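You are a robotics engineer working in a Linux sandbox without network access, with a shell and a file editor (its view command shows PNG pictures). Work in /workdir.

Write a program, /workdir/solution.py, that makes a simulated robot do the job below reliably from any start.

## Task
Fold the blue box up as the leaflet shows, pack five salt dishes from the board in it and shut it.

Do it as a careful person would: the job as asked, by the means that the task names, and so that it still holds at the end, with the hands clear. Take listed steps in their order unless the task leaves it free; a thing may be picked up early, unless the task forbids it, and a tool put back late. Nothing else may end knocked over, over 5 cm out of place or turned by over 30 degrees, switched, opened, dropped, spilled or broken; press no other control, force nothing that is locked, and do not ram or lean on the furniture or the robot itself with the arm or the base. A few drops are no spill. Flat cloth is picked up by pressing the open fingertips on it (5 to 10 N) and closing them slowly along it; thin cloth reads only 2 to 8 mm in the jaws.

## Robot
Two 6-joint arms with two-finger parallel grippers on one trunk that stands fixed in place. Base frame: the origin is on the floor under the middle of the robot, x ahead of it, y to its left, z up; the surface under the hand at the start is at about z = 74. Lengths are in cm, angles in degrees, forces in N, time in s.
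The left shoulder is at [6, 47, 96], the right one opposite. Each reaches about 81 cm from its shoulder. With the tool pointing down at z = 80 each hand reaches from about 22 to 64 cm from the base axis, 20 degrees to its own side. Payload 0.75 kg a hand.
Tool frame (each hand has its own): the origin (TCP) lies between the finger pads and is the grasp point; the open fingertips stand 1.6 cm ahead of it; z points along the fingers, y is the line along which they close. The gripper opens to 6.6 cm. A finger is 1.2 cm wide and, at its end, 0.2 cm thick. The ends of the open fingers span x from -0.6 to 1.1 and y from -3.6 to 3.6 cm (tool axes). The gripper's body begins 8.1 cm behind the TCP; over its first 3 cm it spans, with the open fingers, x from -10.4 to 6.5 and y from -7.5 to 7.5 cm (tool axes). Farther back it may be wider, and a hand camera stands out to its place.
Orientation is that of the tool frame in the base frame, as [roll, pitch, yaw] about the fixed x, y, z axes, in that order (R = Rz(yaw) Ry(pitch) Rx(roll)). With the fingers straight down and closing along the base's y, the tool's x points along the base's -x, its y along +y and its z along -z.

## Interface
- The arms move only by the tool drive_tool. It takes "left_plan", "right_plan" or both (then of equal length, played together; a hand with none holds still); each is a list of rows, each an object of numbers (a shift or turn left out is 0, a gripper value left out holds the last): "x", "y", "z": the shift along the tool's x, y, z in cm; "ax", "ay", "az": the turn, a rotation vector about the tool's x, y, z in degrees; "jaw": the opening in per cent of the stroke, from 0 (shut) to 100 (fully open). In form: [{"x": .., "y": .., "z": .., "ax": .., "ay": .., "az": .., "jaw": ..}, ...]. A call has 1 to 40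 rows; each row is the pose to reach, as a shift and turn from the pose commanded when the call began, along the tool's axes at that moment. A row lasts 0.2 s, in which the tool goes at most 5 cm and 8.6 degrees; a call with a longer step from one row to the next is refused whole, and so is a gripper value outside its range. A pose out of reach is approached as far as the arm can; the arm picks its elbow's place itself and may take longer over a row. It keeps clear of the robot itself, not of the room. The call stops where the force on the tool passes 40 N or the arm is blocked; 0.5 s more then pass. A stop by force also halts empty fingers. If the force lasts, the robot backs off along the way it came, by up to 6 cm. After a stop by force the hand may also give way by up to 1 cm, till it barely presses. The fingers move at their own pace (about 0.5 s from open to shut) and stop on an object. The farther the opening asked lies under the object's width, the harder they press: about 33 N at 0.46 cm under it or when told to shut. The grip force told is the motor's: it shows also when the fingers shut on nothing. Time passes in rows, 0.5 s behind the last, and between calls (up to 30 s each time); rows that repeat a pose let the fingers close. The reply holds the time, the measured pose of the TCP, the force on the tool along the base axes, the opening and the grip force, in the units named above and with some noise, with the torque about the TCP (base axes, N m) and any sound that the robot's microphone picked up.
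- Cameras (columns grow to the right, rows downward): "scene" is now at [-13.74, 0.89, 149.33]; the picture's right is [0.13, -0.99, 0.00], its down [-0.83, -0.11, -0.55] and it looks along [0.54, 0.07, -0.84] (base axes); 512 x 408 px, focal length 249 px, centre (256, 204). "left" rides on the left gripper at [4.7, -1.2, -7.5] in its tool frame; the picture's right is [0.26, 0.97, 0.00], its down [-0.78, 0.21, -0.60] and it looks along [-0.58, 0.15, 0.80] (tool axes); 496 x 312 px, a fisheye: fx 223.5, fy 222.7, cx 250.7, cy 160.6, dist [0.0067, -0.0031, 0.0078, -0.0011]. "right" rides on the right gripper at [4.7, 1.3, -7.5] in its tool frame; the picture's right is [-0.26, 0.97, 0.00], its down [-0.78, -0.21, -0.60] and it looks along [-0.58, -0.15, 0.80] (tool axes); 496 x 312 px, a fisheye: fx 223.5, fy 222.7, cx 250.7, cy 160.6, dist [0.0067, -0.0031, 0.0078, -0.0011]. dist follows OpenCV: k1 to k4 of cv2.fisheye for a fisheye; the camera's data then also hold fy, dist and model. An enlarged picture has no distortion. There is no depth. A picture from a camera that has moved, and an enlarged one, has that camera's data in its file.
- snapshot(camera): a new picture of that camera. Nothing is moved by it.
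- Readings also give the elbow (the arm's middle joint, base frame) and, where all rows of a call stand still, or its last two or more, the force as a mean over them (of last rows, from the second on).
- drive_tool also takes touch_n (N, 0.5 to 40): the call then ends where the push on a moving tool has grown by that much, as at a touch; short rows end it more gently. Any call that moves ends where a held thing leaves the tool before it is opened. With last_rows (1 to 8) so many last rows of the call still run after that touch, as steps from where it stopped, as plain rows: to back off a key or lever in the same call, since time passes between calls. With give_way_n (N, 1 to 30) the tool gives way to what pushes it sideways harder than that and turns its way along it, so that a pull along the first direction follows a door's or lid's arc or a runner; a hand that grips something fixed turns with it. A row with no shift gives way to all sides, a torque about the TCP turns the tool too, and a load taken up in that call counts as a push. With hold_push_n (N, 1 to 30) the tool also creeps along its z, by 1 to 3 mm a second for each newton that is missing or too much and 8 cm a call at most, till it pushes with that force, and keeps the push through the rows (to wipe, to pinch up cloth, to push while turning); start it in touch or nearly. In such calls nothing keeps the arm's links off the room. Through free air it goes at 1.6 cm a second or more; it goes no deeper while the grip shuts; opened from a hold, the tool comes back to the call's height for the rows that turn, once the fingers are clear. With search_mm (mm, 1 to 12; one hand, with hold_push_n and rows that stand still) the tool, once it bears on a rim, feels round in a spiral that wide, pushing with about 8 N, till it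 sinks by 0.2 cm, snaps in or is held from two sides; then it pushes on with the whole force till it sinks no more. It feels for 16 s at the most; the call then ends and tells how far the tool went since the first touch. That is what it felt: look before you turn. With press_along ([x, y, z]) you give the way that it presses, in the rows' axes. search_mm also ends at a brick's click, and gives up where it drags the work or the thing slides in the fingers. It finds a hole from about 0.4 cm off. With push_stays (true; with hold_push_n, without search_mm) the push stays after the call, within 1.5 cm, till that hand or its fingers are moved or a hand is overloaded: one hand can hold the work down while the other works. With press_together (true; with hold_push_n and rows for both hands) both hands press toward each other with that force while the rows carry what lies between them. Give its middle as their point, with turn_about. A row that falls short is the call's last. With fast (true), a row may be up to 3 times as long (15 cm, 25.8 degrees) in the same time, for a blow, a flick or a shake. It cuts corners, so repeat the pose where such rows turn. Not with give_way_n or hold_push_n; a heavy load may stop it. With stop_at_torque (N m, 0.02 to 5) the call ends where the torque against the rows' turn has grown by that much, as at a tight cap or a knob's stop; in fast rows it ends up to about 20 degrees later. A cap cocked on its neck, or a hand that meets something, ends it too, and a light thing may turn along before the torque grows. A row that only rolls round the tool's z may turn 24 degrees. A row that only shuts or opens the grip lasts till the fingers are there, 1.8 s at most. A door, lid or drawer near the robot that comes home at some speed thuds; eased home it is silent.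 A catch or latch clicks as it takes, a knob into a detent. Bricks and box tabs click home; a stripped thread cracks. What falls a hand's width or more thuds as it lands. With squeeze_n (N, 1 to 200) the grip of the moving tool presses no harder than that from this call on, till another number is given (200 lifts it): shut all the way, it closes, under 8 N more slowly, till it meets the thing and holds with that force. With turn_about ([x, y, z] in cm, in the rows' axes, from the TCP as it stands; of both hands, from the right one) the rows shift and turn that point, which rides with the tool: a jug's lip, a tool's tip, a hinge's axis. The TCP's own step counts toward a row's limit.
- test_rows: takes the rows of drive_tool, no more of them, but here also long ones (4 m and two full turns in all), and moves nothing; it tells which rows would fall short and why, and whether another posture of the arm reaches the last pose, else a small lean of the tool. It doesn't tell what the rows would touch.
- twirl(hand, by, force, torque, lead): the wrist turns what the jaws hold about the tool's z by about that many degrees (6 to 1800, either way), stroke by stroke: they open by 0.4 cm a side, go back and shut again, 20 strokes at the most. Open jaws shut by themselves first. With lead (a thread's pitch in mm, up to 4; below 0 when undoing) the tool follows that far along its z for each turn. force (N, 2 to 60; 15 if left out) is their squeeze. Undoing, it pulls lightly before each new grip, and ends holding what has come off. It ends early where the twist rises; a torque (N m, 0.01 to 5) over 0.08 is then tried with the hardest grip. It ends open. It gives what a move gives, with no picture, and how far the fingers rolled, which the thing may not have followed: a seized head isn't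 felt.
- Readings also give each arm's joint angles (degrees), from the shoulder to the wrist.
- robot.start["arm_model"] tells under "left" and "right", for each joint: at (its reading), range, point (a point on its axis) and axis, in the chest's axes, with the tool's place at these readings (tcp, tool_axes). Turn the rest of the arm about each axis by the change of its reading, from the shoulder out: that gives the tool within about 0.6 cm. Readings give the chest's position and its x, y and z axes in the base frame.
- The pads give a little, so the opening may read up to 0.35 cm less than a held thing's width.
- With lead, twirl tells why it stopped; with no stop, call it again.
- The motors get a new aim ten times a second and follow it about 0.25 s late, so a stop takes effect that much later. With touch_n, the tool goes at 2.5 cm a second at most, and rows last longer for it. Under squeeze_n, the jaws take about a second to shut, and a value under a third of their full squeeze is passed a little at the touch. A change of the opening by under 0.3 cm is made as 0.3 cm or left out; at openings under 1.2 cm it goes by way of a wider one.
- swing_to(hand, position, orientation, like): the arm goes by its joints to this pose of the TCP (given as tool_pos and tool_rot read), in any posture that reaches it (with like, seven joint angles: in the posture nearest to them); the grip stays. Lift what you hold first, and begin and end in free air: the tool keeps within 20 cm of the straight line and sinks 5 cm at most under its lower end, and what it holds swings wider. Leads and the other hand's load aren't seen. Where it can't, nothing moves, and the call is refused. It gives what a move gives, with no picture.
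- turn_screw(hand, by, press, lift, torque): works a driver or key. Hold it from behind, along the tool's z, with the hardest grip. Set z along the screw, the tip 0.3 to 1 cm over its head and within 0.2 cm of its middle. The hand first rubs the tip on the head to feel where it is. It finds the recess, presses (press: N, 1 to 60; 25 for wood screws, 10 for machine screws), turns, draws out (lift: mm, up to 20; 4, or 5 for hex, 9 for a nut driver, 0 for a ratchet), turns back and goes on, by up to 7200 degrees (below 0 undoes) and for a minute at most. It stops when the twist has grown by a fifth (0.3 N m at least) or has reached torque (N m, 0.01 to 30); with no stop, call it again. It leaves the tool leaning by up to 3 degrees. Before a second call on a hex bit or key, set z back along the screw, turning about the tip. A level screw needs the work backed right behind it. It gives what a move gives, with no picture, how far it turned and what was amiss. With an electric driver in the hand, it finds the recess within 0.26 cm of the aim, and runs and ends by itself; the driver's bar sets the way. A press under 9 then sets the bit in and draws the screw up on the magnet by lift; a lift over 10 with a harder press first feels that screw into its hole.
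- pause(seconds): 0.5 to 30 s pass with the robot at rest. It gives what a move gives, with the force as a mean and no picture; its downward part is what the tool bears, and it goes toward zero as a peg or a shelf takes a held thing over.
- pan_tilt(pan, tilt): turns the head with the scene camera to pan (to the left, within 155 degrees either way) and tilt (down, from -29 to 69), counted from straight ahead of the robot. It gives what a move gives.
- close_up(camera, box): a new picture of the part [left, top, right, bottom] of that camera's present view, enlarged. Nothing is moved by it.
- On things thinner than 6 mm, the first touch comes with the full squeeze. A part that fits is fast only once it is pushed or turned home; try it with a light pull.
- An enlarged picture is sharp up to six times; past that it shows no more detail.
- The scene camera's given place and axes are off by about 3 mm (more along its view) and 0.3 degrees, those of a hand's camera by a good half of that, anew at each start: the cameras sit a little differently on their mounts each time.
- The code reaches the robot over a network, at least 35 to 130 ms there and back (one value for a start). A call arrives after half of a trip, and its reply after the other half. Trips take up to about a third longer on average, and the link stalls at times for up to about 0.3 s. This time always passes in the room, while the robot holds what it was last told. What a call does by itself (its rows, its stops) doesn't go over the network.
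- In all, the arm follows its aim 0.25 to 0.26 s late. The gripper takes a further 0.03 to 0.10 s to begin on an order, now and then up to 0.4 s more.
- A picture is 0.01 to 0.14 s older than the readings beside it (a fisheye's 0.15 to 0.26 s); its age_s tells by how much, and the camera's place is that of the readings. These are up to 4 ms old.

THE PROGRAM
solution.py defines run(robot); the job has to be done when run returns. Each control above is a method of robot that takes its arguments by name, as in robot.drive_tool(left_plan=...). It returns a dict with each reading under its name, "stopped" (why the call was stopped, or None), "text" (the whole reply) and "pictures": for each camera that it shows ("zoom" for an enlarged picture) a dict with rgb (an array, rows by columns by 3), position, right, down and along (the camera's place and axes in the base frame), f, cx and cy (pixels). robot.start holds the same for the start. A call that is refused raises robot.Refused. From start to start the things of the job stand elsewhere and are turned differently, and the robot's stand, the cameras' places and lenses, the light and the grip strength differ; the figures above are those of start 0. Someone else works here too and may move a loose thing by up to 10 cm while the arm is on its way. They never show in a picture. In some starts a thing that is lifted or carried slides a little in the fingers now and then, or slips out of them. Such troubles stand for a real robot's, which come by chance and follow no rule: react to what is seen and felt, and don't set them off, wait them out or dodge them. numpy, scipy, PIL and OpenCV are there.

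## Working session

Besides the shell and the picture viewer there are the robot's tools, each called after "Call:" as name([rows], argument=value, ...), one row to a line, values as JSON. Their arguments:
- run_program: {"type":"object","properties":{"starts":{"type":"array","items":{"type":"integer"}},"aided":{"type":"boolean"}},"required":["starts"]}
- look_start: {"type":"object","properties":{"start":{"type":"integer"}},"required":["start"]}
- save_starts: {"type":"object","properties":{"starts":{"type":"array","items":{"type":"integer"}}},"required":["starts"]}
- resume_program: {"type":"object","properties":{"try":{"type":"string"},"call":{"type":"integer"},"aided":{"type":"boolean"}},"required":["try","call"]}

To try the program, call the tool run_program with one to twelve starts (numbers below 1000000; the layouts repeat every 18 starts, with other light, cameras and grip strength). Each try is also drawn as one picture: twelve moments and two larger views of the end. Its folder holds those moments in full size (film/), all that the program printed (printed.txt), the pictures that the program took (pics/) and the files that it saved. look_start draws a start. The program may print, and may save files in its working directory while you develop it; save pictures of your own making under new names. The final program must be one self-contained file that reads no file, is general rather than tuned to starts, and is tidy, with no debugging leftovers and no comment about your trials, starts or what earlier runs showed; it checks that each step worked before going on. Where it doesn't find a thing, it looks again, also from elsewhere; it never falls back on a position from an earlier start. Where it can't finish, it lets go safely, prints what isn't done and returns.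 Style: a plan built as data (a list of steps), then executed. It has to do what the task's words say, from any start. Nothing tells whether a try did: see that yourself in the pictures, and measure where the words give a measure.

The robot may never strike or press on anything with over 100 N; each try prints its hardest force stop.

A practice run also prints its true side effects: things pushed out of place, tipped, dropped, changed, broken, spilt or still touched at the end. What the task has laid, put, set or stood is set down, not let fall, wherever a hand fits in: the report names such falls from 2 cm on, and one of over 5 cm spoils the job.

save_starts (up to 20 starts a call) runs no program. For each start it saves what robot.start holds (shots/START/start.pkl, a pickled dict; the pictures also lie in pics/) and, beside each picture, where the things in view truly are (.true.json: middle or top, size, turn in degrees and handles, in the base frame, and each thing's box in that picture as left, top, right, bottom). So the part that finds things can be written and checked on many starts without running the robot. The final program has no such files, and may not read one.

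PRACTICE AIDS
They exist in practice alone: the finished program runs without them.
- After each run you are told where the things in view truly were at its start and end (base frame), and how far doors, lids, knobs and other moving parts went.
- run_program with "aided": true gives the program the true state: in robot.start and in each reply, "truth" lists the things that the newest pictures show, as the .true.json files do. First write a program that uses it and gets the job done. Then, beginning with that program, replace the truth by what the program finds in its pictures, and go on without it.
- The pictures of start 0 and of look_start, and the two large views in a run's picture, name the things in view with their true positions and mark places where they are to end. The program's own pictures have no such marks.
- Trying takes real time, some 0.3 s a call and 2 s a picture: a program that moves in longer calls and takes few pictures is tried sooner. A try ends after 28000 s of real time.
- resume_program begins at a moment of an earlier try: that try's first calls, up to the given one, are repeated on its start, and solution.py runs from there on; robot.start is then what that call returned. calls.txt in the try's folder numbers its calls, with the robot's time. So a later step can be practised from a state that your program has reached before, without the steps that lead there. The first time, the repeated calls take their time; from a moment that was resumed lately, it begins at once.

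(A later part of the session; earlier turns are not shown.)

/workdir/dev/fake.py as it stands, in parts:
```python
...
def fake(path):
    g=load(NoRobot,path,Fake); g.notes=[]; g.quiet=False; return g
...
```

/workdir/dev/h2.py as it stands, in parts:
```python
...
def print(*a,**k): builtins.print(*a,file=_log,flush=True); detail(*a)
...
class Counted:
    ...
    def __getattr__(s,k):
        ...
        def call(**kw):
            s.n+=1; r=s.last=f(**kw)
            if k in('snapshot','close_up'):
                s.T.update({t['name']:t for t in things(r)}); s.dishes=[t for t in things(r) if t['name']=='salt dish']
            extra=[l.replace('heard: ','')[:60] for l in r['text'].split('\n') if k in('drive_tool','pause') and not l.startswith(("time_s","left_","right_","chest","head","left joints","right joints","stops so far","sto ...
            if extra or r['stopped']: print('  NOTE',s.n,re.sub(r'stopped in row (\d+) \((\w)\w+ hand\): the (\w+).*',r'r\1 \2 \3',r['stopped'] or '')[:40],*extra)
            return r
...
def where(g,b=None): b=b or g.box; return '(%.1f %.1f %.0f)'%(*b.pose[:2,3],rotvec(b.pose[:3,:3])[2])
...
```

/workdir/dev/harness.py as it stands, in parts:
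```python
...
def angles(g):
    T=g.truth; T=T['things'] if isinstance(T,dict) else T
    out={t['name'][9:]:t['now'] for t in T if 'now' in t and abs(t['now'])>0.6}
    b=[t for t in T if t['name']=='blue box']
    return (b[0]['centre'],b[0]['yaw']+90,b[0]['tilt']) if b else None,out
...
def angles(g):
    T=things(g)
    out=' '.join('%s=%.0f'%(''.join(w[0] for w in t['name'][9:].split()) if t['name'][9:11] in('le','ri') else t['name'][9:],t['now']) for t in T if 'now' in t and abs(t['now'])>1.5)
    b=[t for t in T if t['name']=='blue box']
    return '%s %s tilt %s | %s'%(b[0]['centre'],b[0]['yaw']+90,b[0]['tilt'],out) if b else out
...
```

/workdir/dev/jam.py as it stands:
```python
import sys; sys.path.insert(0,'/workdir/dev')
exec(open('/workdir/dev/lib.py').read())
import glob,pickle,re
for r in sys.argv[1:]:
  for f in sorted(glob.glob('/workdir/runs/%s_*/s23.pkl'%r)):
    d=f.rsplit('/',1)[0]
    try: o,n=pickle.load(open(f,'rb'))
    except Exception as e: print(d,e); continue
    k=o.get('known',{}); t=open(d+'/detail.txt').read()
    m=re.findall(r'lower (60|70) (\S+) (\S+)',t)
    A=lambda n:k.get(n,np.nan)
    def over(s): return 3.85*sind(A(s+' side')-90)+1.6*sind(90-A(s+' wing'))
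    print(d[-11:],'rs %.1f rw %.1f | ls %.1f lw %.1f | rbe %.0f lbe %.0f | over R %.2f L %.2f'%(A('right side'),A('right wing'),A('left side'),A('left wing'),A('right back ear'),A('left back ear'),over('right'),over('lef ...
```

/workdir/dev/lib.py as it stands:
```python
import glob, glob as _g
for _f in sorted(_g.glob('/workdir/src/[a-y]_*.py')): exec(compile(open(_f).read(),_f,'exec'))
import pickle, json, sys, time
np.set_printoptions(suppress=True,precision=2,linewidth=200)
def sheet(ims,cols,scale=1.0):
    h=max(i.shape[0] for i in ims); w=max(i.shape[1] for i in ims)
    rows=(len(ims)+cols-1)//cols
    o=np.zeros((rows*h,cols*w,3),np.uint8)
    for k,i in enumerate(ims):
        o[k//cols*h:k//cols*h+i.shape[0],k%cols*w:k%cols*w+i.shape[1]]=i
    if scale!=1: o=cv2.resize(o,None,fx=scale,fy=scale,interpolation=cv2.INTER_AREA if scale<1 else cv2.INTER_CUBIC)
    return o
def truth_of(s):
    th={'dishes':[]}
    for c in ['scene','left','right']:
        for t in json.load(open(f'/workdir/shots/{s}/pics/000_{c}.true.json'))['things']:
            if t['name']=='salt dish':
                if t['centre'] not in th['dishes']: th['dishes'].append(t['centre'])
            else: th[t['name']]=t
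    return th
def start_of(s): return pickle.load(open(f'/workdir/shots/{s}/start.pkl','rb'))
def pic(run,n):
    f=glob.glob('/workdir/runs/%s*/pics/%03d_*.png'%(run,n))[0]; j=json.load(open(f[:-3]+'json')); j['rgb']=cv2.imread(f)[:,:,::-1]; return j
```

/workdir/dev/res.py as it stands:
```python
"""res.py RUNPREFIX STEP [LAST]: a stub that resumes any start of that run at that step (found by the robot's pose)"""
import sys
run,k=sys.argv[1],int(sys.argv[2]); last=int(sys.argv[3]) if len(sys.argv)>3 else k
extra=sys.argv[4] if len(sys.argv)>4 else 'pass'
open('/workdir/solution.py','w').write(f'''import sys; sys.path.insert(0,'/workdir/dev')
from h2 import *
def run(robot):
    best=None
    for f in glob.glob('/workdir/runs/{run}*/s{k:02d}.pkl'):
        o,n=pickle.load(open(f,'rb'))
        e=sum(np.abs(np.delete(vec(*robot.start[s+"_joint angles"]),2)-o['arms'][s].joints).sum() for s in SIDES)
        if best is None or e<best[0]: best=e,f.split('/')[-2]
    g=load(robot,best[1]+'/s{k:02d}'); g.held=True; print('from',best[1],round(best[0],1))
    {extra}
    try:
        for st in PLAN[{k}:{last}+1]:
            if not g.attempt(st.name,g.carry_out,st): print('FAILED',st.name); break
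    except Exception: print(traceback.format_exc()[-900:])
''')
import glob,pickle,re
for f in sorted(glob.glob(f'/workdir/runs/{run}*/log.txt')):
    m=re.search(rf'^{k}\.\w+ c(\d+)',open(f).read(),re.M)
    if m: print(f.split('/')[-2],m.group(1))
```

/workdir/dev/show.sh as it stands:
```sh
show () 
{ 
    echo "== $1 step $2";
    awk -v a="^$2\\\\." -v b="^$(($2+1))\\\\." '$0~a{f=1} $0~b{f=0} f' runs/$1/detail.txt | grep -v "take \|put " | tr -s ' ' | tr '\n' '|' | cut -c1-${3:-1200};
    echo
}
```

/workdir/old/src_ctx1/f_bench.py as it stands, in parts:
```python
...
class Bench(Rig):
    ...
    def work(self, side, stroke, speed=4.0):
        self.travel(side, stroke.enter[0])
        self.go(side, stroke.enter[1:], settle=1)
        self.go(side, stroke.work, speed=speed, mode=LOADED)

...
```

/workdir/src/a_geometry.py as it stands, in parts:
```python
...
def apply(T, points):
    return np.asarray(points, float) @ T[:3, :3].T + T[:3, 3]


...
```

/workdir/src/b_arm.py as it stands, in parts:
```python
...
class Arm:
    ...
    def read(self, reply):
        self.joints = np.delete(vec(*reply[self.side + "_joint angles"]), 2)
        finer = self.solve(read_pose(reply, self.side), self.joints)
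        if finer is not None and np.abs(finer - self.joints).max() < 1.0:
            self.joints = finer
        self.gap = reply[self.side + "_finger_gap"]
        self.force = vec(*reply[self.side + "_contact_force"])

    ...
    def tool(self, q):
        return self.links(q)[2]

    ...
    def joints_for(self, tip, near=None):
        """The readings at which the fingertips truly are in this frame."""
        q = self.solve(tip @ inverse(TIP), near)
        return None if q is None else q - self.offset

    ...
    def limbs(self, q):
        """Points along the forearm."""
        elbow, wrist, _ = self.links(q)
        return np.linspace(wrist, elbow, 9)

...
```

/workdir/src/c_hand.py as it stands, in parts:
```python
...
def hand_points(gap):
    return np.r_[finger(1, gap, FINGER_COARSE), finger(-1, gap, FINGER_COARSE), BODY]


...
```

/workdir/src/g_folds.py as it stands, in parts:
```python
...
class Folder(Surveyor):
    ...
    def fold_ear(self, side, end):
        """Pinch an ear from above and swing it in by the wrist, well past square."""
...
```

```bash
cd /workdir && cat src/f_survey.py src/h_pack.py
```

```text
# ---------------------------------------------------------------- finding the things

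# Postures from which a hand camera looks at the flat blank: place from its middle, heading, lean and bank.
VIEWPOINTS = {
    "right": [((0, 0, 14), 0, 0, 0), ((2, -6, 11), 60, 25, 0), ((2, -8, 9), 100, 30, 0), ((3, 0, 9), 130, 0, 0),
              ((0, 5, 9), -50, 0, 0), ((0, 0, 9), 20, 0, -25), ((2, -10, 9), 20, 10, 30)],
    "left": [((0, 16, 14), -60, 20, 0), ((0, 12, 10), -100, 25, 15), ((0, 12, 10), -20, 20, -25),
             ((0, 14, 10), -130, 10, 25), ((0, 8, 9), -65, 35, 0)],
}


# Where the box is best for some steps (x, y, yaw), how readily each is given up, and the room needed around it.
Place = namedtuple("Place", "pose leeway margin")
BOARD_LIMIT = 2.0       # the folding needs the table up to this y


class Surveyor(Bench):
    """Finds the things, and a free place for the box."""

    def scene_shot(self):
        view = self.zoom(self.box.points()[0])
        given = view.pose @ inverse(nudge(self.scene_error))
        return None, given, view, locate_camera(self.box, view, (16, 10, 6, 4, 3))

    def hand_shots(self, side):
        """Pictures of the blank from those viewpoints that the arm has room for, drawn toward its shoulder."""
        arm, middle = self.arms[side], self.box.pose[:3, 3]
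        homeward = unit((arm.shoulder - middle) * (1, 1, 0))
        for place, *posture in VIEWPOINTS[side]:
            ways = [Way(frame(hand(*posture), middle + place + back * homeward), STROKE) for back in range(0, 19, 3)]
            way = next((way for way in ways if self.room(side, [way]) >= ROOMY), None)
            if way:
                self.travel(side, way)
                view = self.hand_view(side)
                match = locate_camera(self.box, view)
                if match:
                    yield side, arm.joints, view, match
        self.park(side)

    def find_blank_and_calibrate(self):
        """Find the flat blank, and from pictures of it the errors of the cameras' places and the joints' readings."""
        self.park_both()
        for _ in range(4):
            self.box = find_blank(self.overview(), self.table)
            if self.box is None:
                self.scene = self.scene_view(self.robot.pan_tilt(pan=-10, tilt=54)["pictures"]["scene"])
                continue
            first = self.scene_shot()
            shots = [shot for side in SIDES for shot in self.hand_shots(side)]
            last = self.scene_shot()
            seen = [[shot[0] for shot in shots].count(side) for side in SIDES]
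            if not first[3] or not last[3] or min(seen) < 3:
                continue
            corners = self.box.points()[0][::20]
            if np.abs(last[2].project(corners) - last[2].project(corners, first[2].pose)).max() > 3:
                continue
            self.box, misfits = calibrate(self.box, self.arms, self.scene_error, shots + [last])
            self.table = self.box.pose[2, 3]
            self.note("calibrated", seen, misfits, self.box.pose[:3, 3], self.scene_error)
            if np.median(misfits) < 3:
                self.overview()
                return
        raise Trouble("the flat blank was not found")

    def survey(self):
        """Find the leaflet, the dishes, their board and whatever else lies about."""
        self.leaflet = find_leaflet(self.zoom(block(40, 80, -52, 28, self.table, self.table, 50), 0), self.box)
        self.clutter = find_clutter(self.overview(), self.table)
        for y in (14, 34, -6):
            view = self.zoom(block(24, 68, y - 22, y + 22, self.table, self.table, 50), 0)
            self.loose = find_dishes(view, self.table + BOARD_SIZE[2])
            if len(self.loose) >= DISH_COUNT:
                self.board = self.board_home = find_board(view, self.table, np.median(self.loose, 0))
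                return self.take_stock()
        raise Trouble("the dishes were not found")

    # -------------------------------------------- moving the board

    def board_normal(self):
        """That one of the board's axes which points most to the left."""
        return max((s * self.board[:3, k] for s in (1, -1) for k in (0, 1)), key=lambda axis: axis[1])

    def board_travel(self, way, wished, margin):
        """As much of a wished length as the board can go that way and keep off the other things."""
        others = cKDTree(np.r_[self.clutter, apply(self.leaflet, LEAFLET_POINTS)[::20], self.box.points()[0]][:, :2])
        lengths = np.arange(0, np.clip(wished, 0.1, 9.0), 0.25)
        rooms = [others.query(apply(shifted(self.board, length * way), BOARD_POINTS)[:, :2])[0].min() for length in lengths]
        return lengths[np.cumprod([room >= min(margin, rooms[0]) for room in rooms]).sum() - 1]

    def board_aside(self):
        """The shift that takes the board out of the way of the folding."""
        way = self.board_normal()
        return way * self.board_travel(way, (BOARD_LIMIT - apply(self.board, BOARD_POINTS)[:, 1].min()) / way[1], 2.0)

    def board_back(self):
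        """The shift that takes the board back to where it lay, or near there if the box has come in between."""
        way = -self.board_normal()
        off = (self.board_home - self.board)[:3, 3] @ way
        return way * max(self.board_travel(way, off, 0.7), off - 2.5)

    def push_board(self, side, purpose):
        """Slide the board, with the sides of two fingertips against its edge."""
        self.park_both()
        self.count_dishes()
        shift, before = getattr(self, purpose)(), self.board
        if np.linalg.norm(shift) < 0.5:
            return
        along, across = unit(shift), np.cross(Z_AXIS, unit(shift))
        half = np.abs(along @ before[:3, :2]) @ BOARD_SIZE[:2] / 2
        self.take_stock(board=False)

        def pushing(share, turn, aside, lean):
            R = hand(np.degrees(np.arctan2(along[1], along[0])) + turn, lean * cosd(turn))

            def way(length):
                point = before[:3, 3] + (length - half - 0.55) * along + aside * across
                return Way(frame(R, (*point[:2], self.table + 0.5 + 0.5 * sind(lean))), STROKE, box=self.box)

            end = share * np.linalg.norm(shift)
            return Stroke([self.above(way(-1.2)), way(-1.2)], [way(0.0), way(end / 2), way(end)],
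                          [way(end - 1.5), self.above(way(end - 1.5))], ("floor", "left side", "left front ear", "left back ear", "left wing"))

        stroke = pushing(*self.choose(side, pushing, product((1, 0.75, 0.5), (0, 180), (0, 1.5, -1.5), (15, 25, 35, 42)), enough=0.5))
        self.take_stock()
        self.travel(side, stroke.enter[0])
        self.go(side, stroke.enter, speed=6, settle=1)
        self.go(side, stroke.work, speed=2.5, mode=LOADED)
        self.go(side, stroke.leave, speed=6)
        self.park(side)
        self.board = shifted(before, 0.8 * shift)
        self.count_dishes()

    # -------------------------------------------- moving the box

    def way_to(self, place, turning):
        """Poses that take the box past the other things to the free place nearest to a wished one."""
        rim = apply(inverse(self.box.pose), self.box.points()[0])[::2]
        board = cKDTree(np.concatenate([apply(self.board, BOARD_POINTS)] + [dish + DISH_POINTS for dish in self.loose])[:, :2])

        def room(pose):
            points = apply(pose, rim)
            x, y, z = apply(inverse(self.leaflet), points).T
            return min(board.query(points[:, :2])[0].min() - place.margin,
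                       np.maximum(LEAFLET_SLOPE * z - x, np.abs(y) - LEAFLET_WIDTH / 2).min() - 0.7,
                       points[rim[:, 2] > 3, 0].min(initial=np.inf) - PLATE_EDGE - 0.5)

        start, least = self.box.pose, min(room(self.box.pose), 0.0) - 0.3
        turns = range(-20, 21, 4) if turning else [rotvec(start[:3, :3])[2] - place.pose[2]]
        offsets = np.array(list(product(np.arange(-6, 6.1, 0.5), np.arange(-16, 5.1, 0.5), turns)))
        for x, y, yaw in offsets[np.argsort(((offsets / place.leeway) ** 2).sum(1))] + place.pose:
            goal = frame(rot_z(yaw), (x, y, self.table))
            if room(goal) < 0:
                continue
            for detour in (0, 2, 4, 7, 10):
                poses = [shifted(blend(start, goal, t), -detour * min(1, 4 * t, 4 - 4 * t) * Y_AXIS)
                         for t in np.linspace(0, 1, 13)]
                if all(room(pose) > least for pose in poses[1:]):
                    return poses
        return [start]


# ---------------------------------------------------------------- the dishes

SLOTS = [(2.9, 8.4), (2.9, 0.0), (2.9, -8.4), (-1.3, 4.2), (-1.3, -4.2)]
SPARE_SLOTS = list(product((2.9, 1.5, 0.0, -1.6), np.arange(-9.1, 9.2, 0.7)))
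CARRY_HEIGHT = WALL + 2.4


class Packer(Folder):
    """Moves the dishes from the board into the box."""

    def dish_way(self, dish, heading, lean, gap):
        R = hand(heading, lean)
        return Way(frame(R, dish + 1.7 * Z_AXIS + 0.8 * R[:, 2]), gap, box=self.box)

    def lifted(self, way, dish):
        return way._replace(pose=shifted(way.pose, (self.table + CARRY_HEIGHT - dish[2]) * Z_AXIS))

    def taking(self, dish, heading, lean):
        around, held = self.dish_way(dish, heading, lean, STROKE), self.dish_way(dish, heading, lean, 2 * DISH_RADIUS)
        over = self.above(around._replace(pose=around.pose @ frame(p=(0, 0, -4))), 8.5)
        return Stroke([over, self.above(around, 5), around], [held, self.lifted(held, dish)], [], ("floor",))

    def setting(self, start, target, heading, lean):
        held, free = self.dish_way(target, heading, lean, 2 * DISH_RADIUS), self.dish_way(target, heading, lean, 5.1)
        over = self.lifted(held, target)
        return Stroke([over._replace(pose=blend(start.pose, over.pose, t)) for t in np.linspace(0, 1, 9)[1:]], [held],
                      [free, self.above(free, 8.5)], ("floor",))

    def transfer_for(self, side, dish, target):
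        """Lean and headings with which a hand can take a dish to a place, upright all the way; None if there are none."""
        self.take_stock(without=dish)

        def headings(point, turns):
            way = point - self.arms[side].shoulder
            return [(np.degrees(np.arctan2(way[1], way[0])) + turn,) for turn in turns]

        for lean in (0, 14, 26, 34, 41):
            def take(heading):
                return self.taking(dish, heading, lean)

            def put(heading):
                return self.setting(take(first).work[-1], target, heading, lean)

            try:
                first, = self.choose(side, take, headings(dish, (0, 25, -25, 50, -50)), enough=0.6, least=0.4)
                last, = self.choose(side, put, headings(target, (0, -20, 20, -40, 40, -65, 65)), enough=0.6, least=0.4)
                return lean, first, last
            except Cramped:
                pass

    def transfer(self, side, dish, target, lean, first, last):
        """Move a dish to a place, given as a function since the box may shift meanwhile."""
        arm = self.arms[side]
        self.park(OTHER[side])
        self.take_stock()
        self.approach(side, self.taking(dish, first, lean).enter[0])
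        seen = [each for each in self.dishes_in(self.hand_view(side)) if np.linalg.norm(each - dish) < 1.5]
        if not seen:
            raise Moved("a dish is not where it was seen")
        take = self.taking(seen[0], first, lean)

        def move_held(ways, speed):
            self.note("gap", round(arm.gap, 2))
            if not 3.4 < arm.gap < 5.0:
                raise Blocked("a dish is not held")
            return self.go(side, [way._replace(gap=3.2) for way in ways], speed=speed, settle=1)

        def putting():
            return self.setting(take.work[-1], target(), last, lean)

        self.go(side, take.enter, speed=6, settle=1)
        self.go(side, [take.work[0]._replace(gap=3.2)], mode=PRESSING, dwell=3)
        try:
            move_held(take.work[1:], 4)
            move_held(putting().enter, 8)
            if not self.box_stays() or move_held(putting().enter[-1:] + putting().work, 4)[2] > 0.8:
                raise Blocked("a dish cannot be set down in its place")
        except Trouble:
            move_held([self.above(self.here(side), take.work[1].pose[2, 3] - self.table), *take.work[::-1]], 4)
            raise
        self.go(side, putting().leave[:1], mode=PRESSING, dwell=2)
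        self.go(side, putting().leave[1:], speed=8)
        self.park(side)

    def free_slots(self):
        """Free places in the box: those of the pattern, then others, the roomiest first."""
        def distance(slot):
            return min([np.linalg.norm(dish[:2] - slot) for dish in self.packed], default=np.inf)

        spare = sorted(SPARE_SLOTS, key=lambda slot: -min(distance(slot), 6.0))
        return [vec(*slot, CARD) for slot in SLOTS + spare if distance(slot) > 2 * DISH_RADIUS + 0.6]

    def relay_spots(self):
        """Free places on the board or the table that lie well for both arms, the best first."""
        taken, spots = cKDTree(np.r_[self.box.points()[0], self.loose][:, :2]), []
        for x, y in sorted(product(range(24, 46, 2), range(-4, 20, 2)), key=lambda p: np.hypot(p[0] - 30, 1.5 * p[1] - 3)):
            beyond = (np.abs(apply(inverse(self.board), (x, y, 0))[:2]) - BOARD_SIZE[:2] / 2).max()
            if taken.query((x, y))[0] > 6 and not -2.6 < beyond < 4:
                spots.append(vec(x, y, self.board[2, 3] if beyond < 0 else self.table))
        return spots

    def pack_dish(self):
        """Take one dish into the box; where neither hand reaches both, the left one first brings it nearer."""
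        self.park_both()
        self.count_dishes()
        dishes = sorted(self.loose, key=lambda dish: np.linalg.norm(dish - self.arms["right"].shoulder))
        for slot in self.free_slots()[:12]:
            for side, dish in product(SIDES, dishes):
                how = self.transfer_for(side, dish, self.box.at(*slot))
                if how:
                    return self.transfer(side, dish, lambda: self.box.at(*slot), *how)
            for spot in self.relay_spots()[:6]:
                if self.transfer_for("right", spot, self.box.at(*slot)):
                    for dish in dishes:
                        how = self.transfer_for("left", dish, spot)
                        if how:
                            return self.transfer("left", dish, lambda: spot, *how)
        raise Cramped("no hand reaches both a dish and a free place in the box")
```

```bash
cd /workdir && sed -i "s/l.replace('heard: ','')\[:60\]/l.replace('heard: ','').replace(' hand out of reach, approached as far as the arm can',' OOR')[:150]/" dev/h2.py && python3 dev/res.py 118 8 8 | grep -E "start(70|88)"; grep -rl "out of reach" runs/1[01]*/log.txt | tr '\n' ' '; cat src/c_hand.py
```

```text
118_start70 197
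118_start88 202
runs/100_start24/log.txt runs/115_start57/log.txt runs/118_start70/log.txt runs/118_start88/log.txt # ---------------------------------------------------------------- the hand's shape, in the fingertips' frame

def finger_section(depth, count):
    """Points across the finger on the +y side, its inner face at y = 0."""
    return [(x, y, -depth) for x in np.linspace(-0.5 - 0.37 * depth, 0.5 + 0.21 * depth, count)
            for y in (0.096 * depth, 0.15 + 0.42 * depth)]


def block(x0, x1, y0, y1, z0, z1, spacing=1.4):
    """Points on the faces of a block."""
    low, high = vec(x0, y0, z0), vec(x1, y1, z1)
    axes = [np.linspace(a, b, int(np.ceil((b - a) / spacing)) + 1) for a, b in zip(low, high)]
    points = np.stack(np.meshgrid(*axes), -1).reshape(-1, 3)
    return points[((points == low) | (points == high)).any(1)]


def planes(points):
    return np.unique(ConvexHull(points).equations.round(6), axis=0)


def outside(solid, points):
    """How far the points are at least from a convex solid; negative inside it."""
    return (points @ solid[:, :3].T + solid[:, 3]).max(1)


FINGER = np.concatenate([finger_section(depth, 7) for depth in np.arange(0, 7, 0.12)])
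FINGER_COARSE = np.concatenate([finger_section(depth, 3) for depth in np.linspace(0, 8.8, 9)])
BODY_PARTS = [block(-4, 2.6, -7.5, 7.5, -11.4, -8.8), block(2.6, 6.2, -2.8, 2.8, -11, -8.6),
              block(-11.6, -2.5, -2.2, 2.2, -15.3, -11), block(-2.8, 2.8, -3.2, 3.2, -22, -11.4, 2.0)]
BODY = np.concatenate(BODY_PARTS)
FINGER_SOLID, BODY_SOLIDS = planes(FINGER_COARSE), [planes(part) for part in BODY_PARTS]
LINK_RADIUS = 3.2


def finger(which, gap, points=FINGER):
    return (points + vec(0, gap / 2, 0)) * vec(1, which, 1)


def hand_points(gap):
    return np.r_[finger(1, gap, FINGER_COARSE), finger(-1, gap, FINGER_COARSE), BODY]


def hand_distance(pose, gap, points):
    """How far each point is from the fingers and from the rest of a hand."""
    local = apply(inverse(pose), points)
    body = np.min([outside(solid, local) for solid in BODY_SOLIDS], 0)
    local[:, 1] = np.abs(local[:, 1]) - gap / 2
    return outside(FINGER_SOLID, local), body


def touching(box, name, spot, R, which, gap, face=-1):
    """The frame of the fingertips at which one finger, its tip over a spot of a panel, just touches the panel's
    outer (-1) or inner (1) face. R is the hand's orientation in the room."""
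    panel = box.frames()[name]
    local = inverse(panel) @ frame(R)
    local[:3, 3] = vec(*spot, 0) - local[:3, 1] * which * gap / 2
    points = apply(local, finger(which, gap))
    nearest = (face * points[on_panel(name, points), 2]).min()
    local[2, 3] += (1 + face) * CARD / 2 - face * nearest
    return panel @ local
```

Call:
resume_program(try="118_start70", call=197, aided=true)

```text
start 70: the program ran to its end; ended at 547 s after 68 calls; force stops 1, the hardest at 40 N; side effects: gift box lid is still touched; gift box left dust is still touched; picture: runs/119_start70/film.png
truly, at the start (base frame, cm): blue box middle [32.9, -14.2, 74.1], turned -103.0 degrees; salt dish middle [33.7, 20.9, 76.4], turned -93.0 degrees; blue box inside top [33.1, -14.3, 74.3], turned -103.0 degrees; salt dish middle [41.7, 20.5, 76.4], turned -93.0 degrees; salt dish middle [45.3, 12.7, 76.4], turned -93.0 degrees; salt dish middle [37.3, 13.1, 76.4], turned -93.0 degrees; salt dish middle [49.7, 20.1, 76.4], turned -93.0 degrees; blue box left side middle [36.3, 0.5, 74.1], turned to 0.0 degrees (shut 90.0, open 0.0); board middle [41.5, 16.7, 74.6], turned -93.0 degrees; blue box back wall middle [40.9, -16.0, 74.1], turned to -0.0 degrees (shut 90.0, open 0.0); blue box left back ear middle [44.1, -1.3, 74.1], turned to 0.0 degrees (shut 90.0, open 0.0); blue box front wall middle [25.0, -12.4, 74.1], turned to -0.0 degrees (shut 90.0, open 0.0); blue box left front ear middle [28.2, 2.3, 74.1], turned to 0.0 degrees (shut 90.0, open 0.0); blue box wall top middle [22.8, -11.9, 74.1], turned to -0.0 degrees (shut 90.0, open 0.0); blue box inner wall middle [20.6, -11.4, 74.1], turned to 0.0 degrees (shut 90.0, open 0.0); blue box left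 lid wing middle [51.7, -4.0, 74.1], turned to 0.0 degrees (shut 90.0, open 0.0)
truly, at the end (base frame, cm): blue box middle [34.7, -16.0, 74.2], turned -96.0 degrees; salt dish middle [33.7, 20.9, 76.4], turned -93.0 degrees; blue box inside top [34.8, -16.0, 74.3], turned -96.0 degrees; salt dish middle [41.7, 20.5, 76.4], turned -93.0 degrees; salt dish middle [45.3, 12.7, 76.4], turned -93.0 degrees; salt dish middle [37.3, 13.1, 76.4], turned -93.0 degrees; salt dish middle [49.7, 20.1, 76.4], turned -93.0 degrees; blue box left lid wing middle [52.0, -3.6, 74.1], turned to -0.0 degrees (shut 90.0, open 0.0); blue box left front ear middle [29.9, -4.7, 76.1], turned to 87.4 degrees (shut 90.0, open 0.0); blue box left back ear middle [43.8, -2.5, 76.1], turned to -33.9 degrees (shut 90.0, open 0.0); blue box left side middle [36.0, -2.9, 76.1], turned to 89.6 degrees (shut 90.0, open 0.0); blue box lid middle [50.3, -17.6, 74.1], turned to 0.1 degrees (shut 90.0, open 0.0); blue box lid flap middle [57.4, -18.4, 74.1], turned to 0.1 degrees (shut 90.0, open 0.0); blue box front wall middle [26.6, -15.1, 74.2], turned to 0.2 degrees (shut 90.0, open 0.0); blue box wall top middle [24.3, -14.9, 74.2], turned to 0.6 degrees (shut 90.0, open 0.0); blue box back wall middle [42.7, -16.8, 74.1], turned to -0.1 degrees (shut 90.0, open 0.0)
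truly, parts that move: blue box left side turns from 90 (shut) to 0 (open) degrees: 0 at the start, 0 to 155.9 on the way, 89.6 at the end; blue box back wall turns from 90 (shut) to 0 (open) degrees: -0 at the start, -0.1 to 11.5 on the way, -0.1 at the end; blue box left back ear turns from 90 (shut) to 0 (open) degrees: 0 at the start, -63.9 to 1.2 on the way, -33.9 at the end; blue box front wall turns from 90 (shut) to 0 (open) degrees: -0 at the start, -0 to 1 on the way, 0.2 at the end; blue box left front ear turns from 90 (shut) to 0 (open) degrees: 0 at the start, -63.9 to 147.6 on the way, 87.4 at the end; blue box wall top turns from 90 (shut) to 0 (open) degrees: -0 at the start, -0 to 0.8 on the way, 0.6 at the end; blue box inner wall turns from 90 (shut) to 0 (open) degrees: 0 at the start, 0 to 0.4 on the way, 0.3 at the end; blue box left lid wing turns from 90 (shut) to 0 (open) degrees: 0 at the start, -0.1 to 15.4 on the way, -0 at the end
```

```bash
cd /workdir && cat runs/119_start70/log.txt; grep -h "out of reach" runs/100_start24/log.txt runs/115_start57/log.txt; grep -h -B3 "out of reach" runs/115_start57/log.txt | head -20
```

```text
from 118_start70 1.2
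8.fold_ear c197
  [200] lbe=-34 lw=4 rfe=85 rbe=90
  [206] ls=92 lw=-0
  NOTE 210  right OOR: row 20 (row 20: the arm would meet the other arm; short by 0.2 cm and 4.0 degrees)
   trouble the right hand cannot reach its way
  [217] lfe=4
  NOTE 228  right OOR: row 10 (row 10: the arm would meet the other arm; short by 0.1 cm and 3.0 degrees)
   trouble the right hand cannot reach its way
  [235] (32.1 -15.2 -12) 
  [246] (34.0 -16.0 -6) 
  [265] ls=90 lfe=87
left hand out of reach, approached as far as the arm can: row 9 (row 9: the arm would meet the robot's body; short by 0.3 cm and 0.0 degrees)
  NOTE 579  left hand out of reach, approached as far as the arm can: ro
  [567]  ERR top 72/91 inner 99/88
  [571]  ERR top 70/91
  [578] (34.3 -11.9 -79) back=90 lid=69 lbe=90 rbe=90
  NOTE 579  left hand out of reach, approached as far as the arm can: ro
```

View /workdir/runs/118_start70/film.png

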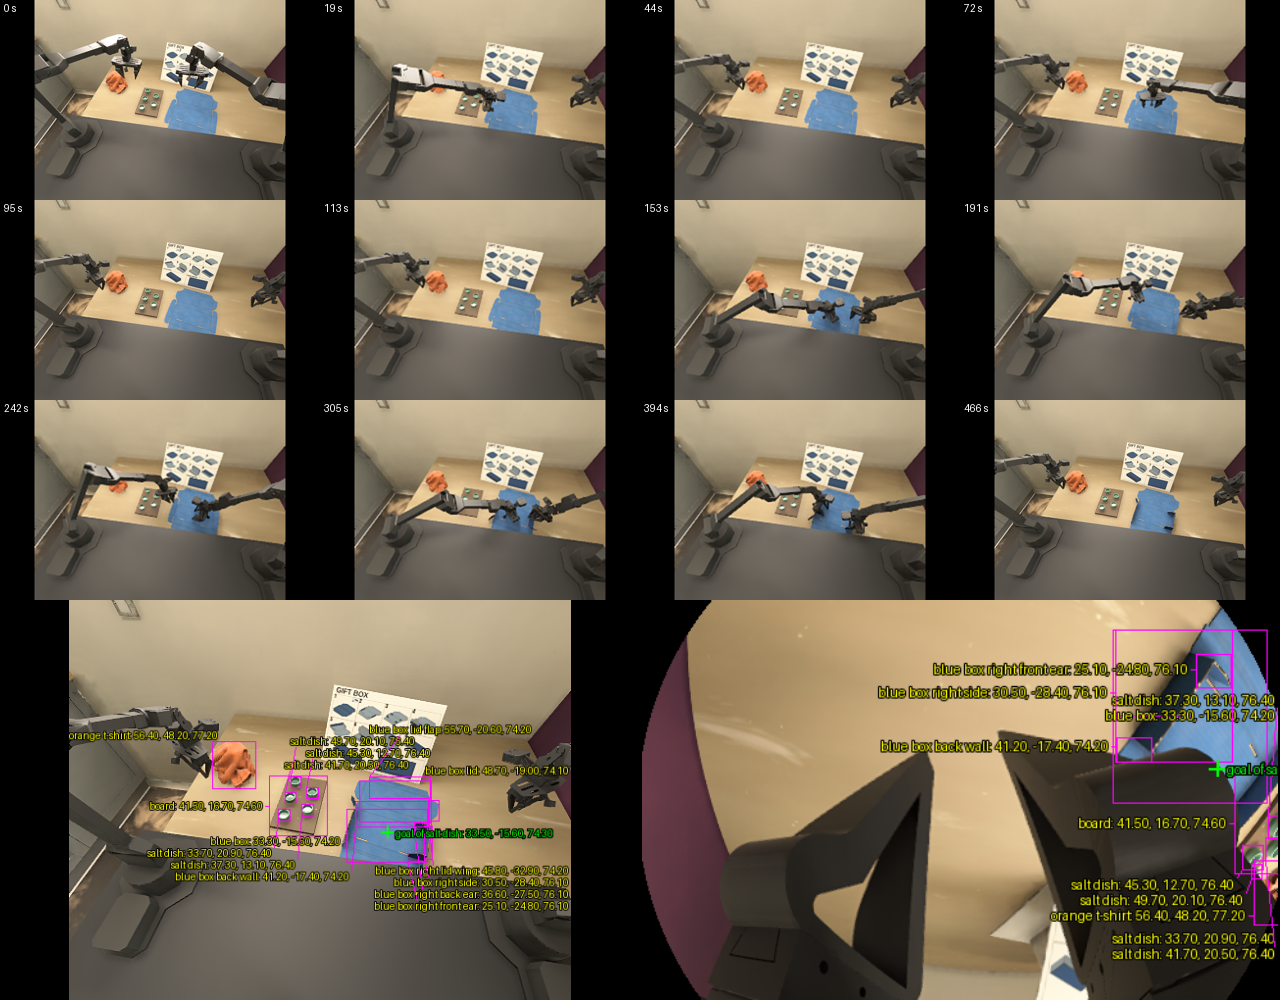

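```bash
cd /workdir && sed -n 60,100p dev/fake.py; cat dev/why.py; cat > dev/t_gap.py <<'EOF'
exec(open('/workdir/dev/fake.py').read())
def gaps(g,side,ways,oway):
    a,o=g.arms[side],g.arms[OTHER[side]]
    out=[]
    qo=o.joints_for(oway.pose); Po=o.tool(qo)@TIP
    for w in ways:
        q=a.joints_for(w.pose); P=a.tool(q)@TIP
        pts=apply(P,hand_points(w.gap)); opts=apply(Po,hand_points(oway.gap))
        d=cdist(pts,opts); i,j=np.unravel_index(d.argmin(),d.shape)
        hl=cdist(pts,o.limbs(qo)); k,l=np.unravel_index(hl.argmin(),hl.shape)
        out.append('%.1f %s %s | hand-limb %.1f %s %d| limb-hand %.1f ll %.1f'%(d.min(),hand_points(w.gap)[i].round(0),hand_points(oway.gap)[j].round(0),hl.min(),hand_points(w.gap)[k].round(0),l,cdist(a.limbs(q),opts).min(),cdist(a.limbs(q),o.limbs(qo)).min()))
    return out
for r in sys.argv[1:]:
    g=fake(r+'/s08'); g.quiet=True
    def perform(side,make,variant,*a,**k):
        s=make(*variant); h=g.holding['left'].work[0]
        print(r,where(g),variant,[n[2] for n in g.notes if n[1]=='holder'])
        o=gaps(g,side,s.work,h)
        if len(sys.argv)<4:
            for w,x in list(zip(s.work,o))[::2]: print('   ',round(w.box.angles['left front ear']),x)
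        else: print('   ',min(o,key=lambda x:float(x.split()[0])))
    g.perform=perform
    g.fold_ear('left','front')
EOF
export OMP_NUM_THREADS=1 OPENBLAS_NUM_THREADS=1; python3 dev/t_gap.py 118_start70 118_start88; python3 dev/t_gap.py 118_start{54,55,59,71,72,73,74,76,82,85}
```

```text
def grab(g,fn,*a):
    out=[]
    def choose(side,make,vs,*k,**kw): out.append(make); raise Spy
    g.choose=choose
    try: fn(*a)
    except Spy: pass
    del g.choose; return out[0]
def why(g,side,ways,other=None,touched=()):
    arm=g.arms[side]
    for k,way in enumerate(ways):
        q=arm.joints_for(way.pose)
        if q is None: print(k,'no IK'); continue
        limbs, points = arm.limbs(q), apply(way.pose, hand_points(way.gap))
        d=dict(ease=1.5*arm.ease(q),plate=np.maximum(points[:, 0] - PLATE_EDGE, points[:, 2] - PLATE_TOP).min() - 0.7,table=points[-len(BODY):, 2].min() - g.table)
        d['things']=np.min(hand_distance(way.pose, way.gap, g.things))
        if other is not None:
            d['other']=np.min(hand_distance(way.pose, way.gap, other[0])); d['olimb']=np.min(hand_distance(way.pose, way.gap, other[1])) - LINK_RADIUS
        if way.box is not None:
            card, meant = way.box.points(touched); fingers, body = hand_distance(way.pose, way.gap, card)
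            d['body']=body.min(); d['fing']=fingers[~meant].min()+(1.0 if touched else 0)
        bad={k:round(float(v),1) for k,v in d.items() if v<1}
        if bad: print(k,q.round(),bad)
class Spy(Exception): pass
def spy(g,fn,*a,variants=None,nth=0):
    """show why the nth choose of a step fails"""
    real=g.choose; n=[0]
    def choose(side,make,vs,other=None,enough=1.0,least=-0.3):
        if n[0]<nth: n[0]+=1; return real(side,make,vs,other,enough,least)
        vs=list(vs)
        for v in (variants or vs[:1]):
            s=make(*v); print('variant',v); why(g,side,all_ways(s),other,s.touched)
        raise Spy
    g.choose=choose
    try: fn(*a)
    except Spy: pass
    del g.choose
118_start70 (33.0 -16.0 -12) (152, 0, 0) [(np.float64(0.8233101689161), (6.6, (17, 12.5), 0, 42))]
    -34 3.5 [ -4.   8. -11.] [  3.  -3. -22.] | hand-limb 7.7 [ -4.   8. -11.] 0| limb-hand 15.0 ll 16.2
    -20 4.3 [ -4.   8. -11.] [  3.  -3. -22.] | hand-limb 7.9 [ -4.   8. -11.] 1| limb-hand 15.5 ll 16.8
    -6 4.5 [-12.   2. -12.] [ -1.  -3. -18.] | hand-limb 8.3 [-12.   2. -13.] 0| limb-hand 15.8 ll 17.3
    8 2.9 [-12.   2. -11.] [  1.  -3. -18.] | hand-limb 6.3 [-12.   2. -13.] 0| limb-hand 15.8 ll 17.3
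    22 1.6 [-12.   2. -11.] [  3.  -3. -20.] | hand-limb 5.2 [-12.   2. -15.] 1| limb-hand 15.5 ll 16.8
    36 1.5 [-12.   1. -12.] [  3.  -3. -22.] | hand-limb 4.4 [-12.   2. -15.] 1| limb-hand 15.2 ll 16.6
    50 1.3 [-12.  -2. -12.] [  3.  -3. -22.] | hand-limb 4.6 [-12.  -1. -15.] 1| limb-hand 15.1 ll 16.8
    64 2.1 [-12.  -2. -12.] [  3.  -3. -22.] | hand-limb 4.5 [-12.  -2. -15.] 1| limb-hand 14.9 ll 16.8
    78 4.2 [-10.  -2. -12.] [  3.  -3. -22.] | hand-limb 5.0 [-12.  -2. -15.] 2| limb-hand 14.5 ll 16.7
    92 4.2 [-4. -8. -9.] [  3.  -3. -17.] | hand-limb 6.0 [-12.  -2. -15.] 2| limb-hand 14.0 ll 16.5
    106 3.3 [ -4.  -8. -11.] [  3.  -3. -20.] | hand-limb 7.2 [ -4.  -8. -11.] 0| limb-hand 13.5 ll 16.1
    120 2.9 [ -4.  -8. -11.] [  3.  -3. -22.] | hand-limb 7.2 [ -4.  -8. -11.] 0| limb-hand 12.9 ll 15.6
    134 2.9 [ -1.  -8. -11.] [  3.  -3. -20.] | hand-limb 6.9 [ -0.  -8. -11.] 0| limb-hand 12.4 ll 15.1
    148 2.0 [  3.  -8. -10.] [  3.  -3. -18.] | hand-limb 6.0 [  3.  -8. -11.] 0| limb-hand 11.8 ll 14.5
118_start88 (33.1 -15.8 -11) (152, 0, 0) [(np.float64(0.6907000786342952), (6.6, (17, 12.5), 0, 42))]
    -37 3.5 [ -4.   8. -11.] [  3.  -3. -22.] | hand-limb 7.6 [ -4.   8. -11.] 0| limb-hand 14.7 ll 15.7
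    -23 4.1 [ -4.   8. -11.] [  3.  -3. -22.] | hand-limb 7.9 [ -4.   8. -11.] 1| limb-hand 15.2 ll 16.3
    -9 4.6 [-12.   2. -11.] [  1.  -3. -17.] | hand-limb 8.5 [-12.   2. -13.] 0| limb-hand 15.6 ll 16.9
    5 3.0 [-12.   2. -11.] [  1.  -3. -18.] | hand-limb 6.6 [-12.   2. -13.] 0| limb-hand 15.7 ll 17.1
    19 1.7 [-12.   2. -11.] [  3.  -3. -20.] | hand-limb 5.3 [-12.   2. -14.] 0| limb-hand 15.5 ll 16.9
    33 1.5 [-12.   1. -12.] [  3.  -3. -22.] | hand-limb 4.5 [-12.   2. -15.] 1| limb-hand 15.2 ll 16.6
    47 1.5 [-12.  -2. -11.] [  3.  -3. -20.] | hand-limb 4.8 [-12.   0. -15.] 1| limb-hand 15.1 ll 16.8
    61 1.8 [-12.  -2. -12.] [  3.  -3. -22.] | hand-limb 4.5 [-12.  -2. -15.] 1| limb-hand 14.9 ll 16.9
    75 3.8 [-12.  -2. -12.] [  3.  -3. -22.] | hand-limb 5.2 [-12.  -2. -15.] 2| limb-hand 14.6 ll 16.8
    89 4.5 [-4. -8. -9.] [  3.  -3. -17.] | hand-limb 6.0 [-12.  -2. -15.] 2| limb-hand 14.1 ll 16.6
    103 3.5 [ -4.  -8. -10.] [  3.  -3. -18.] | hand-limb 7.4 [ -4.  -8. -11.] 0| limb-hand 13.6 ll 16.2
    117 3.1 [ -4.  -8. -11.] [  3.  -3. -20.] | hand-limb 7.2 [ -4.  -8. -11.] 0| limb-hand 13.0 ll 15.8
    131 3.1 [ -1.  -8. -11.] [  3.  -3. -20.] | hand-limb 7.2 [ -1.  -8. -11.] 0| limb-hand 12.5 ll 15.2
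    145 2.3 [ 3. -8. -9.] [  3.  -3. -17.] | hand-limb 6.4 [  3.  -8. -11.] 0| limb-hand 11.9 ll 14.7
    152 1.8 [  3.  -8. -10.] [  3.  -3. -18.] | hand-limb 5.9 [  3.  -8. -11.] 0| limb-hand 11.6 ll 14.4
118_start54 (34.9 -17.3 3) (125, -12, 0) [(np.float64(1.0656686713913595), (6.6, (17, 12.5), -25, 36))]
    2.8 [-12.  -2. -12.] [ -4.  -8. -11.] | hand-limb 11.3 [-12.   2. -15.] 0| limb-hand 17.4 ll 20.5
118_start55 (33.8 -16.5 8) (152, 0, 0) [(1.5, (6.6, (17, 12.5), 0, 24))]
    3.6 [ 3. -8. -9.] [  3.  -8. -11.] | hand-limb 12.8 [  3.  -8. -11.] 0| limb-hand 15.5 ll 18.6
118_start59 (34.0 -16.3 3) (125, -12, 0) [(np.float64(1.0706733624268434), (6.6, (17, 12.5), -25, 30))]
    3.1 [-12.  -2. -13.] [ -4.  -8. -11.] | hand-limb 12.0 [-12.   2. -15.] 0| limb-hand 16.7 ll 20.8
118_start71 (34.9 -16.7 2) (152, 0, 0) [(1.5, (6.6, (17, 12.5), 0, 36))]
    2.8 [ 3. -8. -9.] [  1.  -8. -11.] | hand-limb 9.8 [ -1.  -8. -11.] 0| limb-hand 13.6 ll 17.3
118_start72 (35.2 -17.3 2) (152, 0, 0) [(1.5, (6.6, (17, 12.5), 0, 36))]
    4.1 [ 3. -8. -9.] [ -0.  -8. -11.] | hand-limb 10.4 [ -1.  -8. -11.] 0| limb-hand 14.5 ll 17.6
118_start73 (34.0 -16.3 10) (152, 0, 0) [(1.5, (6.6, (17, 12.5), 0, 24))]
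    3.6 [ 3. -8. -9.] [  3.  -8. -11.] | hand-limb 12.7 [  3.  -8. -11.] 0| limb-hand 15.4 ll 18.6
118_start74 (34.4 -16.8 2) (125, -12, 0) [(np.float64(1.0009548648615854), (6.6, (17, 12.5), -25, 36))]
    5.6 [-12.  -2. -13.] [ -3.  -8. -11.] | hand-limb 14.1 [-12.   2. -15.] 1| limb-hand 18.8 ll 23.5
118_start76 (34.4 -18.2 -3) (152, 0, 0) [(np.float64(1.1190311495918113), (6.6, (17, 12.5), 0, 42))]
    4.0 [-12.   2. -15.] [ -1.  -3. -22.] | hand-limb 7.2 [-12.   2. -14.] 0| limb-hand 16.8 ll 18.1
118_start82 (33.9 -19.8 -2) (152, 0, 0) [(np.float64(1.0106795843874834), (6.6, (17, 12.5), 0, 42))]
    3.2 [ 3. -8. -9.] [ -0.  -8. -11.] | hand-limb 9.5 [ -3.  -8. -11.] 0| limb-hand 14.2 ll 18.0
118_start85 (34.6 -17.1 2) (152, 0, 0) [(np.float64(1.0269380512506405), (6.6, (17, 12.5), 0, 30))]
    3.0 [ 3. -8. -9.] [  3.  -8. -11.] | hand-limb 11.6 [  1.  -8. -11.] 0| limb-hand 13.9 ll 17.1
```

```bash
cd /workdir && source dev/show.sh; show 118_start76 15 3000; show 118_start76 23 2500; show 118_start54 23 3000; show 118_start72 21 1200; python3 dev/jam.py 118; grep -h "BOARD ERR\|MISFIT" runs/118*/log.txt | head
```

```text
== 118_start76 step 15
15.fold_wing c377| right slide 1.5 [-3, 5]| right swing 1.0 [30, 180]| left rest 1.1 [-90, 9, 40, -25]| [406] top=83 inner=96 rw=94 ERR rw 27/94| right swing 1.0 [30, 180]| left rest 0.4 [-90, 9, 40, -25]| trouble the fingers shut on nothing| right swing 0.9 [30, 180]| left rest 0.7 [-90, 9, 40, -25]| trouble the fingers shut on nothing| right swing 1.0 [30, 180]| left rest 0.7 [-90, 9, 40, -25]| trouble the fingers shut on nothing| right swing 1.0 [30, 180]| left rest 1.4 [-90, 9, 40, -25]| trouble the fingers shut on nothing|

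== 118_start76 step 23
23.shut_lid c639| right lowering 1.0 [0, 0]| left guiding 1.5 [5, 0, -90, 45]| lower 60 -0.1 2.0| lower 70 0.09 2.0| [651] back=91 lid=64 rbe=90| lower 75 0.27 12| lower 80 0.32 12| NOTE 662 r10 l force| lower 85 0.17 14| NOTE 668 r2 r force| NOTE 670 r4 r force| NOTE 672 r8 r force| trouble the right hand meets too much force| [680] (36.4 -14.3 -88) back=51 lid=44 tuck=59 ERR tuck 50/59 lid 53/44 back 45/51| right lowering 1.5 [0, 0]| left guiding 1.5 [5, 0, -90, 45]| lower 60 0.49 2.0| lower 70 -0.15 4.9| [692] back=90 lid=69| lower 75 -0.11 4.9| lower 80 -0.07 4.9| lower 85 -0.16 4.9| lower 91 -0.2 4.9| [710] back=87 lid=95 tuck=85 ERR rw 113/92|

== 118_start54 step 23
23.shut_lid c562| right lowering 1.3 [0, 0]| left guiding 1.5 [15, 0, -90, 45]| lower 60 1.0 2.0| NOTE 574 r2 r force| lower 70 1.34 10| lower 60 0.91 2.0| lower 70 1.31 10| lower 60 1.06 2.0| lower 70 1.32 10| trouble the lid's wings do not pass the ears| [595] (35.5 -12.5 -90) back=51 lid=50 ERR tuck 74/67 lid 37/50 back 62/51| right lowering 1.5 [0, 0]| left guiding 1.5 [15, 0, -90, 45]| [597] ERR lid 39/50| lower 60 0.82 2.0| lower 70 1.29 10| lower 60 0.77 2.0| lower 70 1.24 10| lower 60 0.84 2.0| lower 70 1.25 10| trouble the lid's wings do not pass the ears| [626] ERR tuck 74/67 lid 39/50 back 61/52| right lowering 1.5 [0, 0]| left guiding 1.5 [15, 0, -90, 45]| [628] ERR lid 39/50| lower 60 -0.15 2.0| lower 70 -0.03 2.0| [637] back=90 lid=68| lower 75 0.1 7.6| lower 80 -0.11 7.6| lower 85 -0.34 7.6| lower 91 -0.23 7.6| [659] back=87 lid=96 tuck=83|The box is folded, packed and shut.|cpu 55 of 79|

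== 118_start72 step 21
21.pack_dish c511| board err 0.4 0| gap 3.24| gap 3.24| trouble a dish is not held| board err 0.4 1| board err 0.4 0| gap 3.84| gap 3.84| gap 3.84| board err 0.4 0| dishes 1+4 |

118_start54 rs 91.8 rw 90.9 | ls 90.0 lw 89.6 | rbe 88 lbe 87 | over R 0.10 L 0.01 [('60', '1.0', '2.0'), ('70', '1.34', '10')] JAM
118_start55 rs 91.4 rw 91.4 | ls 90.6 lw 89.7 | rbe 89 lbe 88 | over R 0.05 L 0.05 [('60', '-0.21', '2.0'), ('70', '-0.0', '2.0')] 
118_start59 rs 91.8 rw 90.5 | ls 91.7 lw 89.4 | rbe 89 lbe 88 | over R 0.11 L 0.13 [('60', '0.03', '2.0'), ('70', '0.05', '2.0')] 
118_start71 rs 91.9 rw 91.9 | ls 90.6 lw 90.6 | rbe 90 lbe 87 | over R 0.07 L 0.02 [('60', '-0.11', '2.0'), ('70', '-0.01', '5.5')] 
118_start72 rs 91.8 rw 89.7 | ls 90.0 lw 89.1 | rbe 88 lbe 87 | over R 0.13 L 0.03 [('60', '-0.26', '2.0'), ('70', '-0.06', '2.0')] 
118_start73 rs 91.8 rw 92.3 | ls 91.6 lw 91.9 | rbe 89 lbe 87 | over R 0.06 L 0.05 [('60', '-0.34', '2.0'), ('70', '-0.07', '2.0')] 
118_start74 rs 91.8 rw 91.3 | ls 90.1 lw 90.6 | rbe 88 lbe 86 | over R 0.08 L -0.01 [('60', '0.58', '2.0'), ('70', '0.04', '3.9')] JAM
118_start76 rs 91.7 rw 93.5 | ls 89.1 lw 89.5 | rbe 87 lbe 86 | over R 0.02 L -0.05 [('60', '-0.1', '2.0'), ('70', '0.09', '2.0')] 
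118_start82 rs 91.8 rw 91.8 | ls 90.6 lw 89.4 | rbe 88 lbe 86 | over R 0.07 L 0.06 [('60', '0.02', '2.0'), ('70', '0.02', '3.8')] 
118_start85 rs 91.8 rw 91.1 | ls 90.9 lw 90.9 | rbe 90 lbe 89 | over R 0.09 L 0.04 [('60', '-0.08', '2.0'), ('70', '0.02', '2.0')] 
  [418] (35.5 -11.5 -87) lw=91 ERR pose 0.98 0.3 tuck -13/-1 MISFIT 14
   BOARD ERR 5.8 1
```

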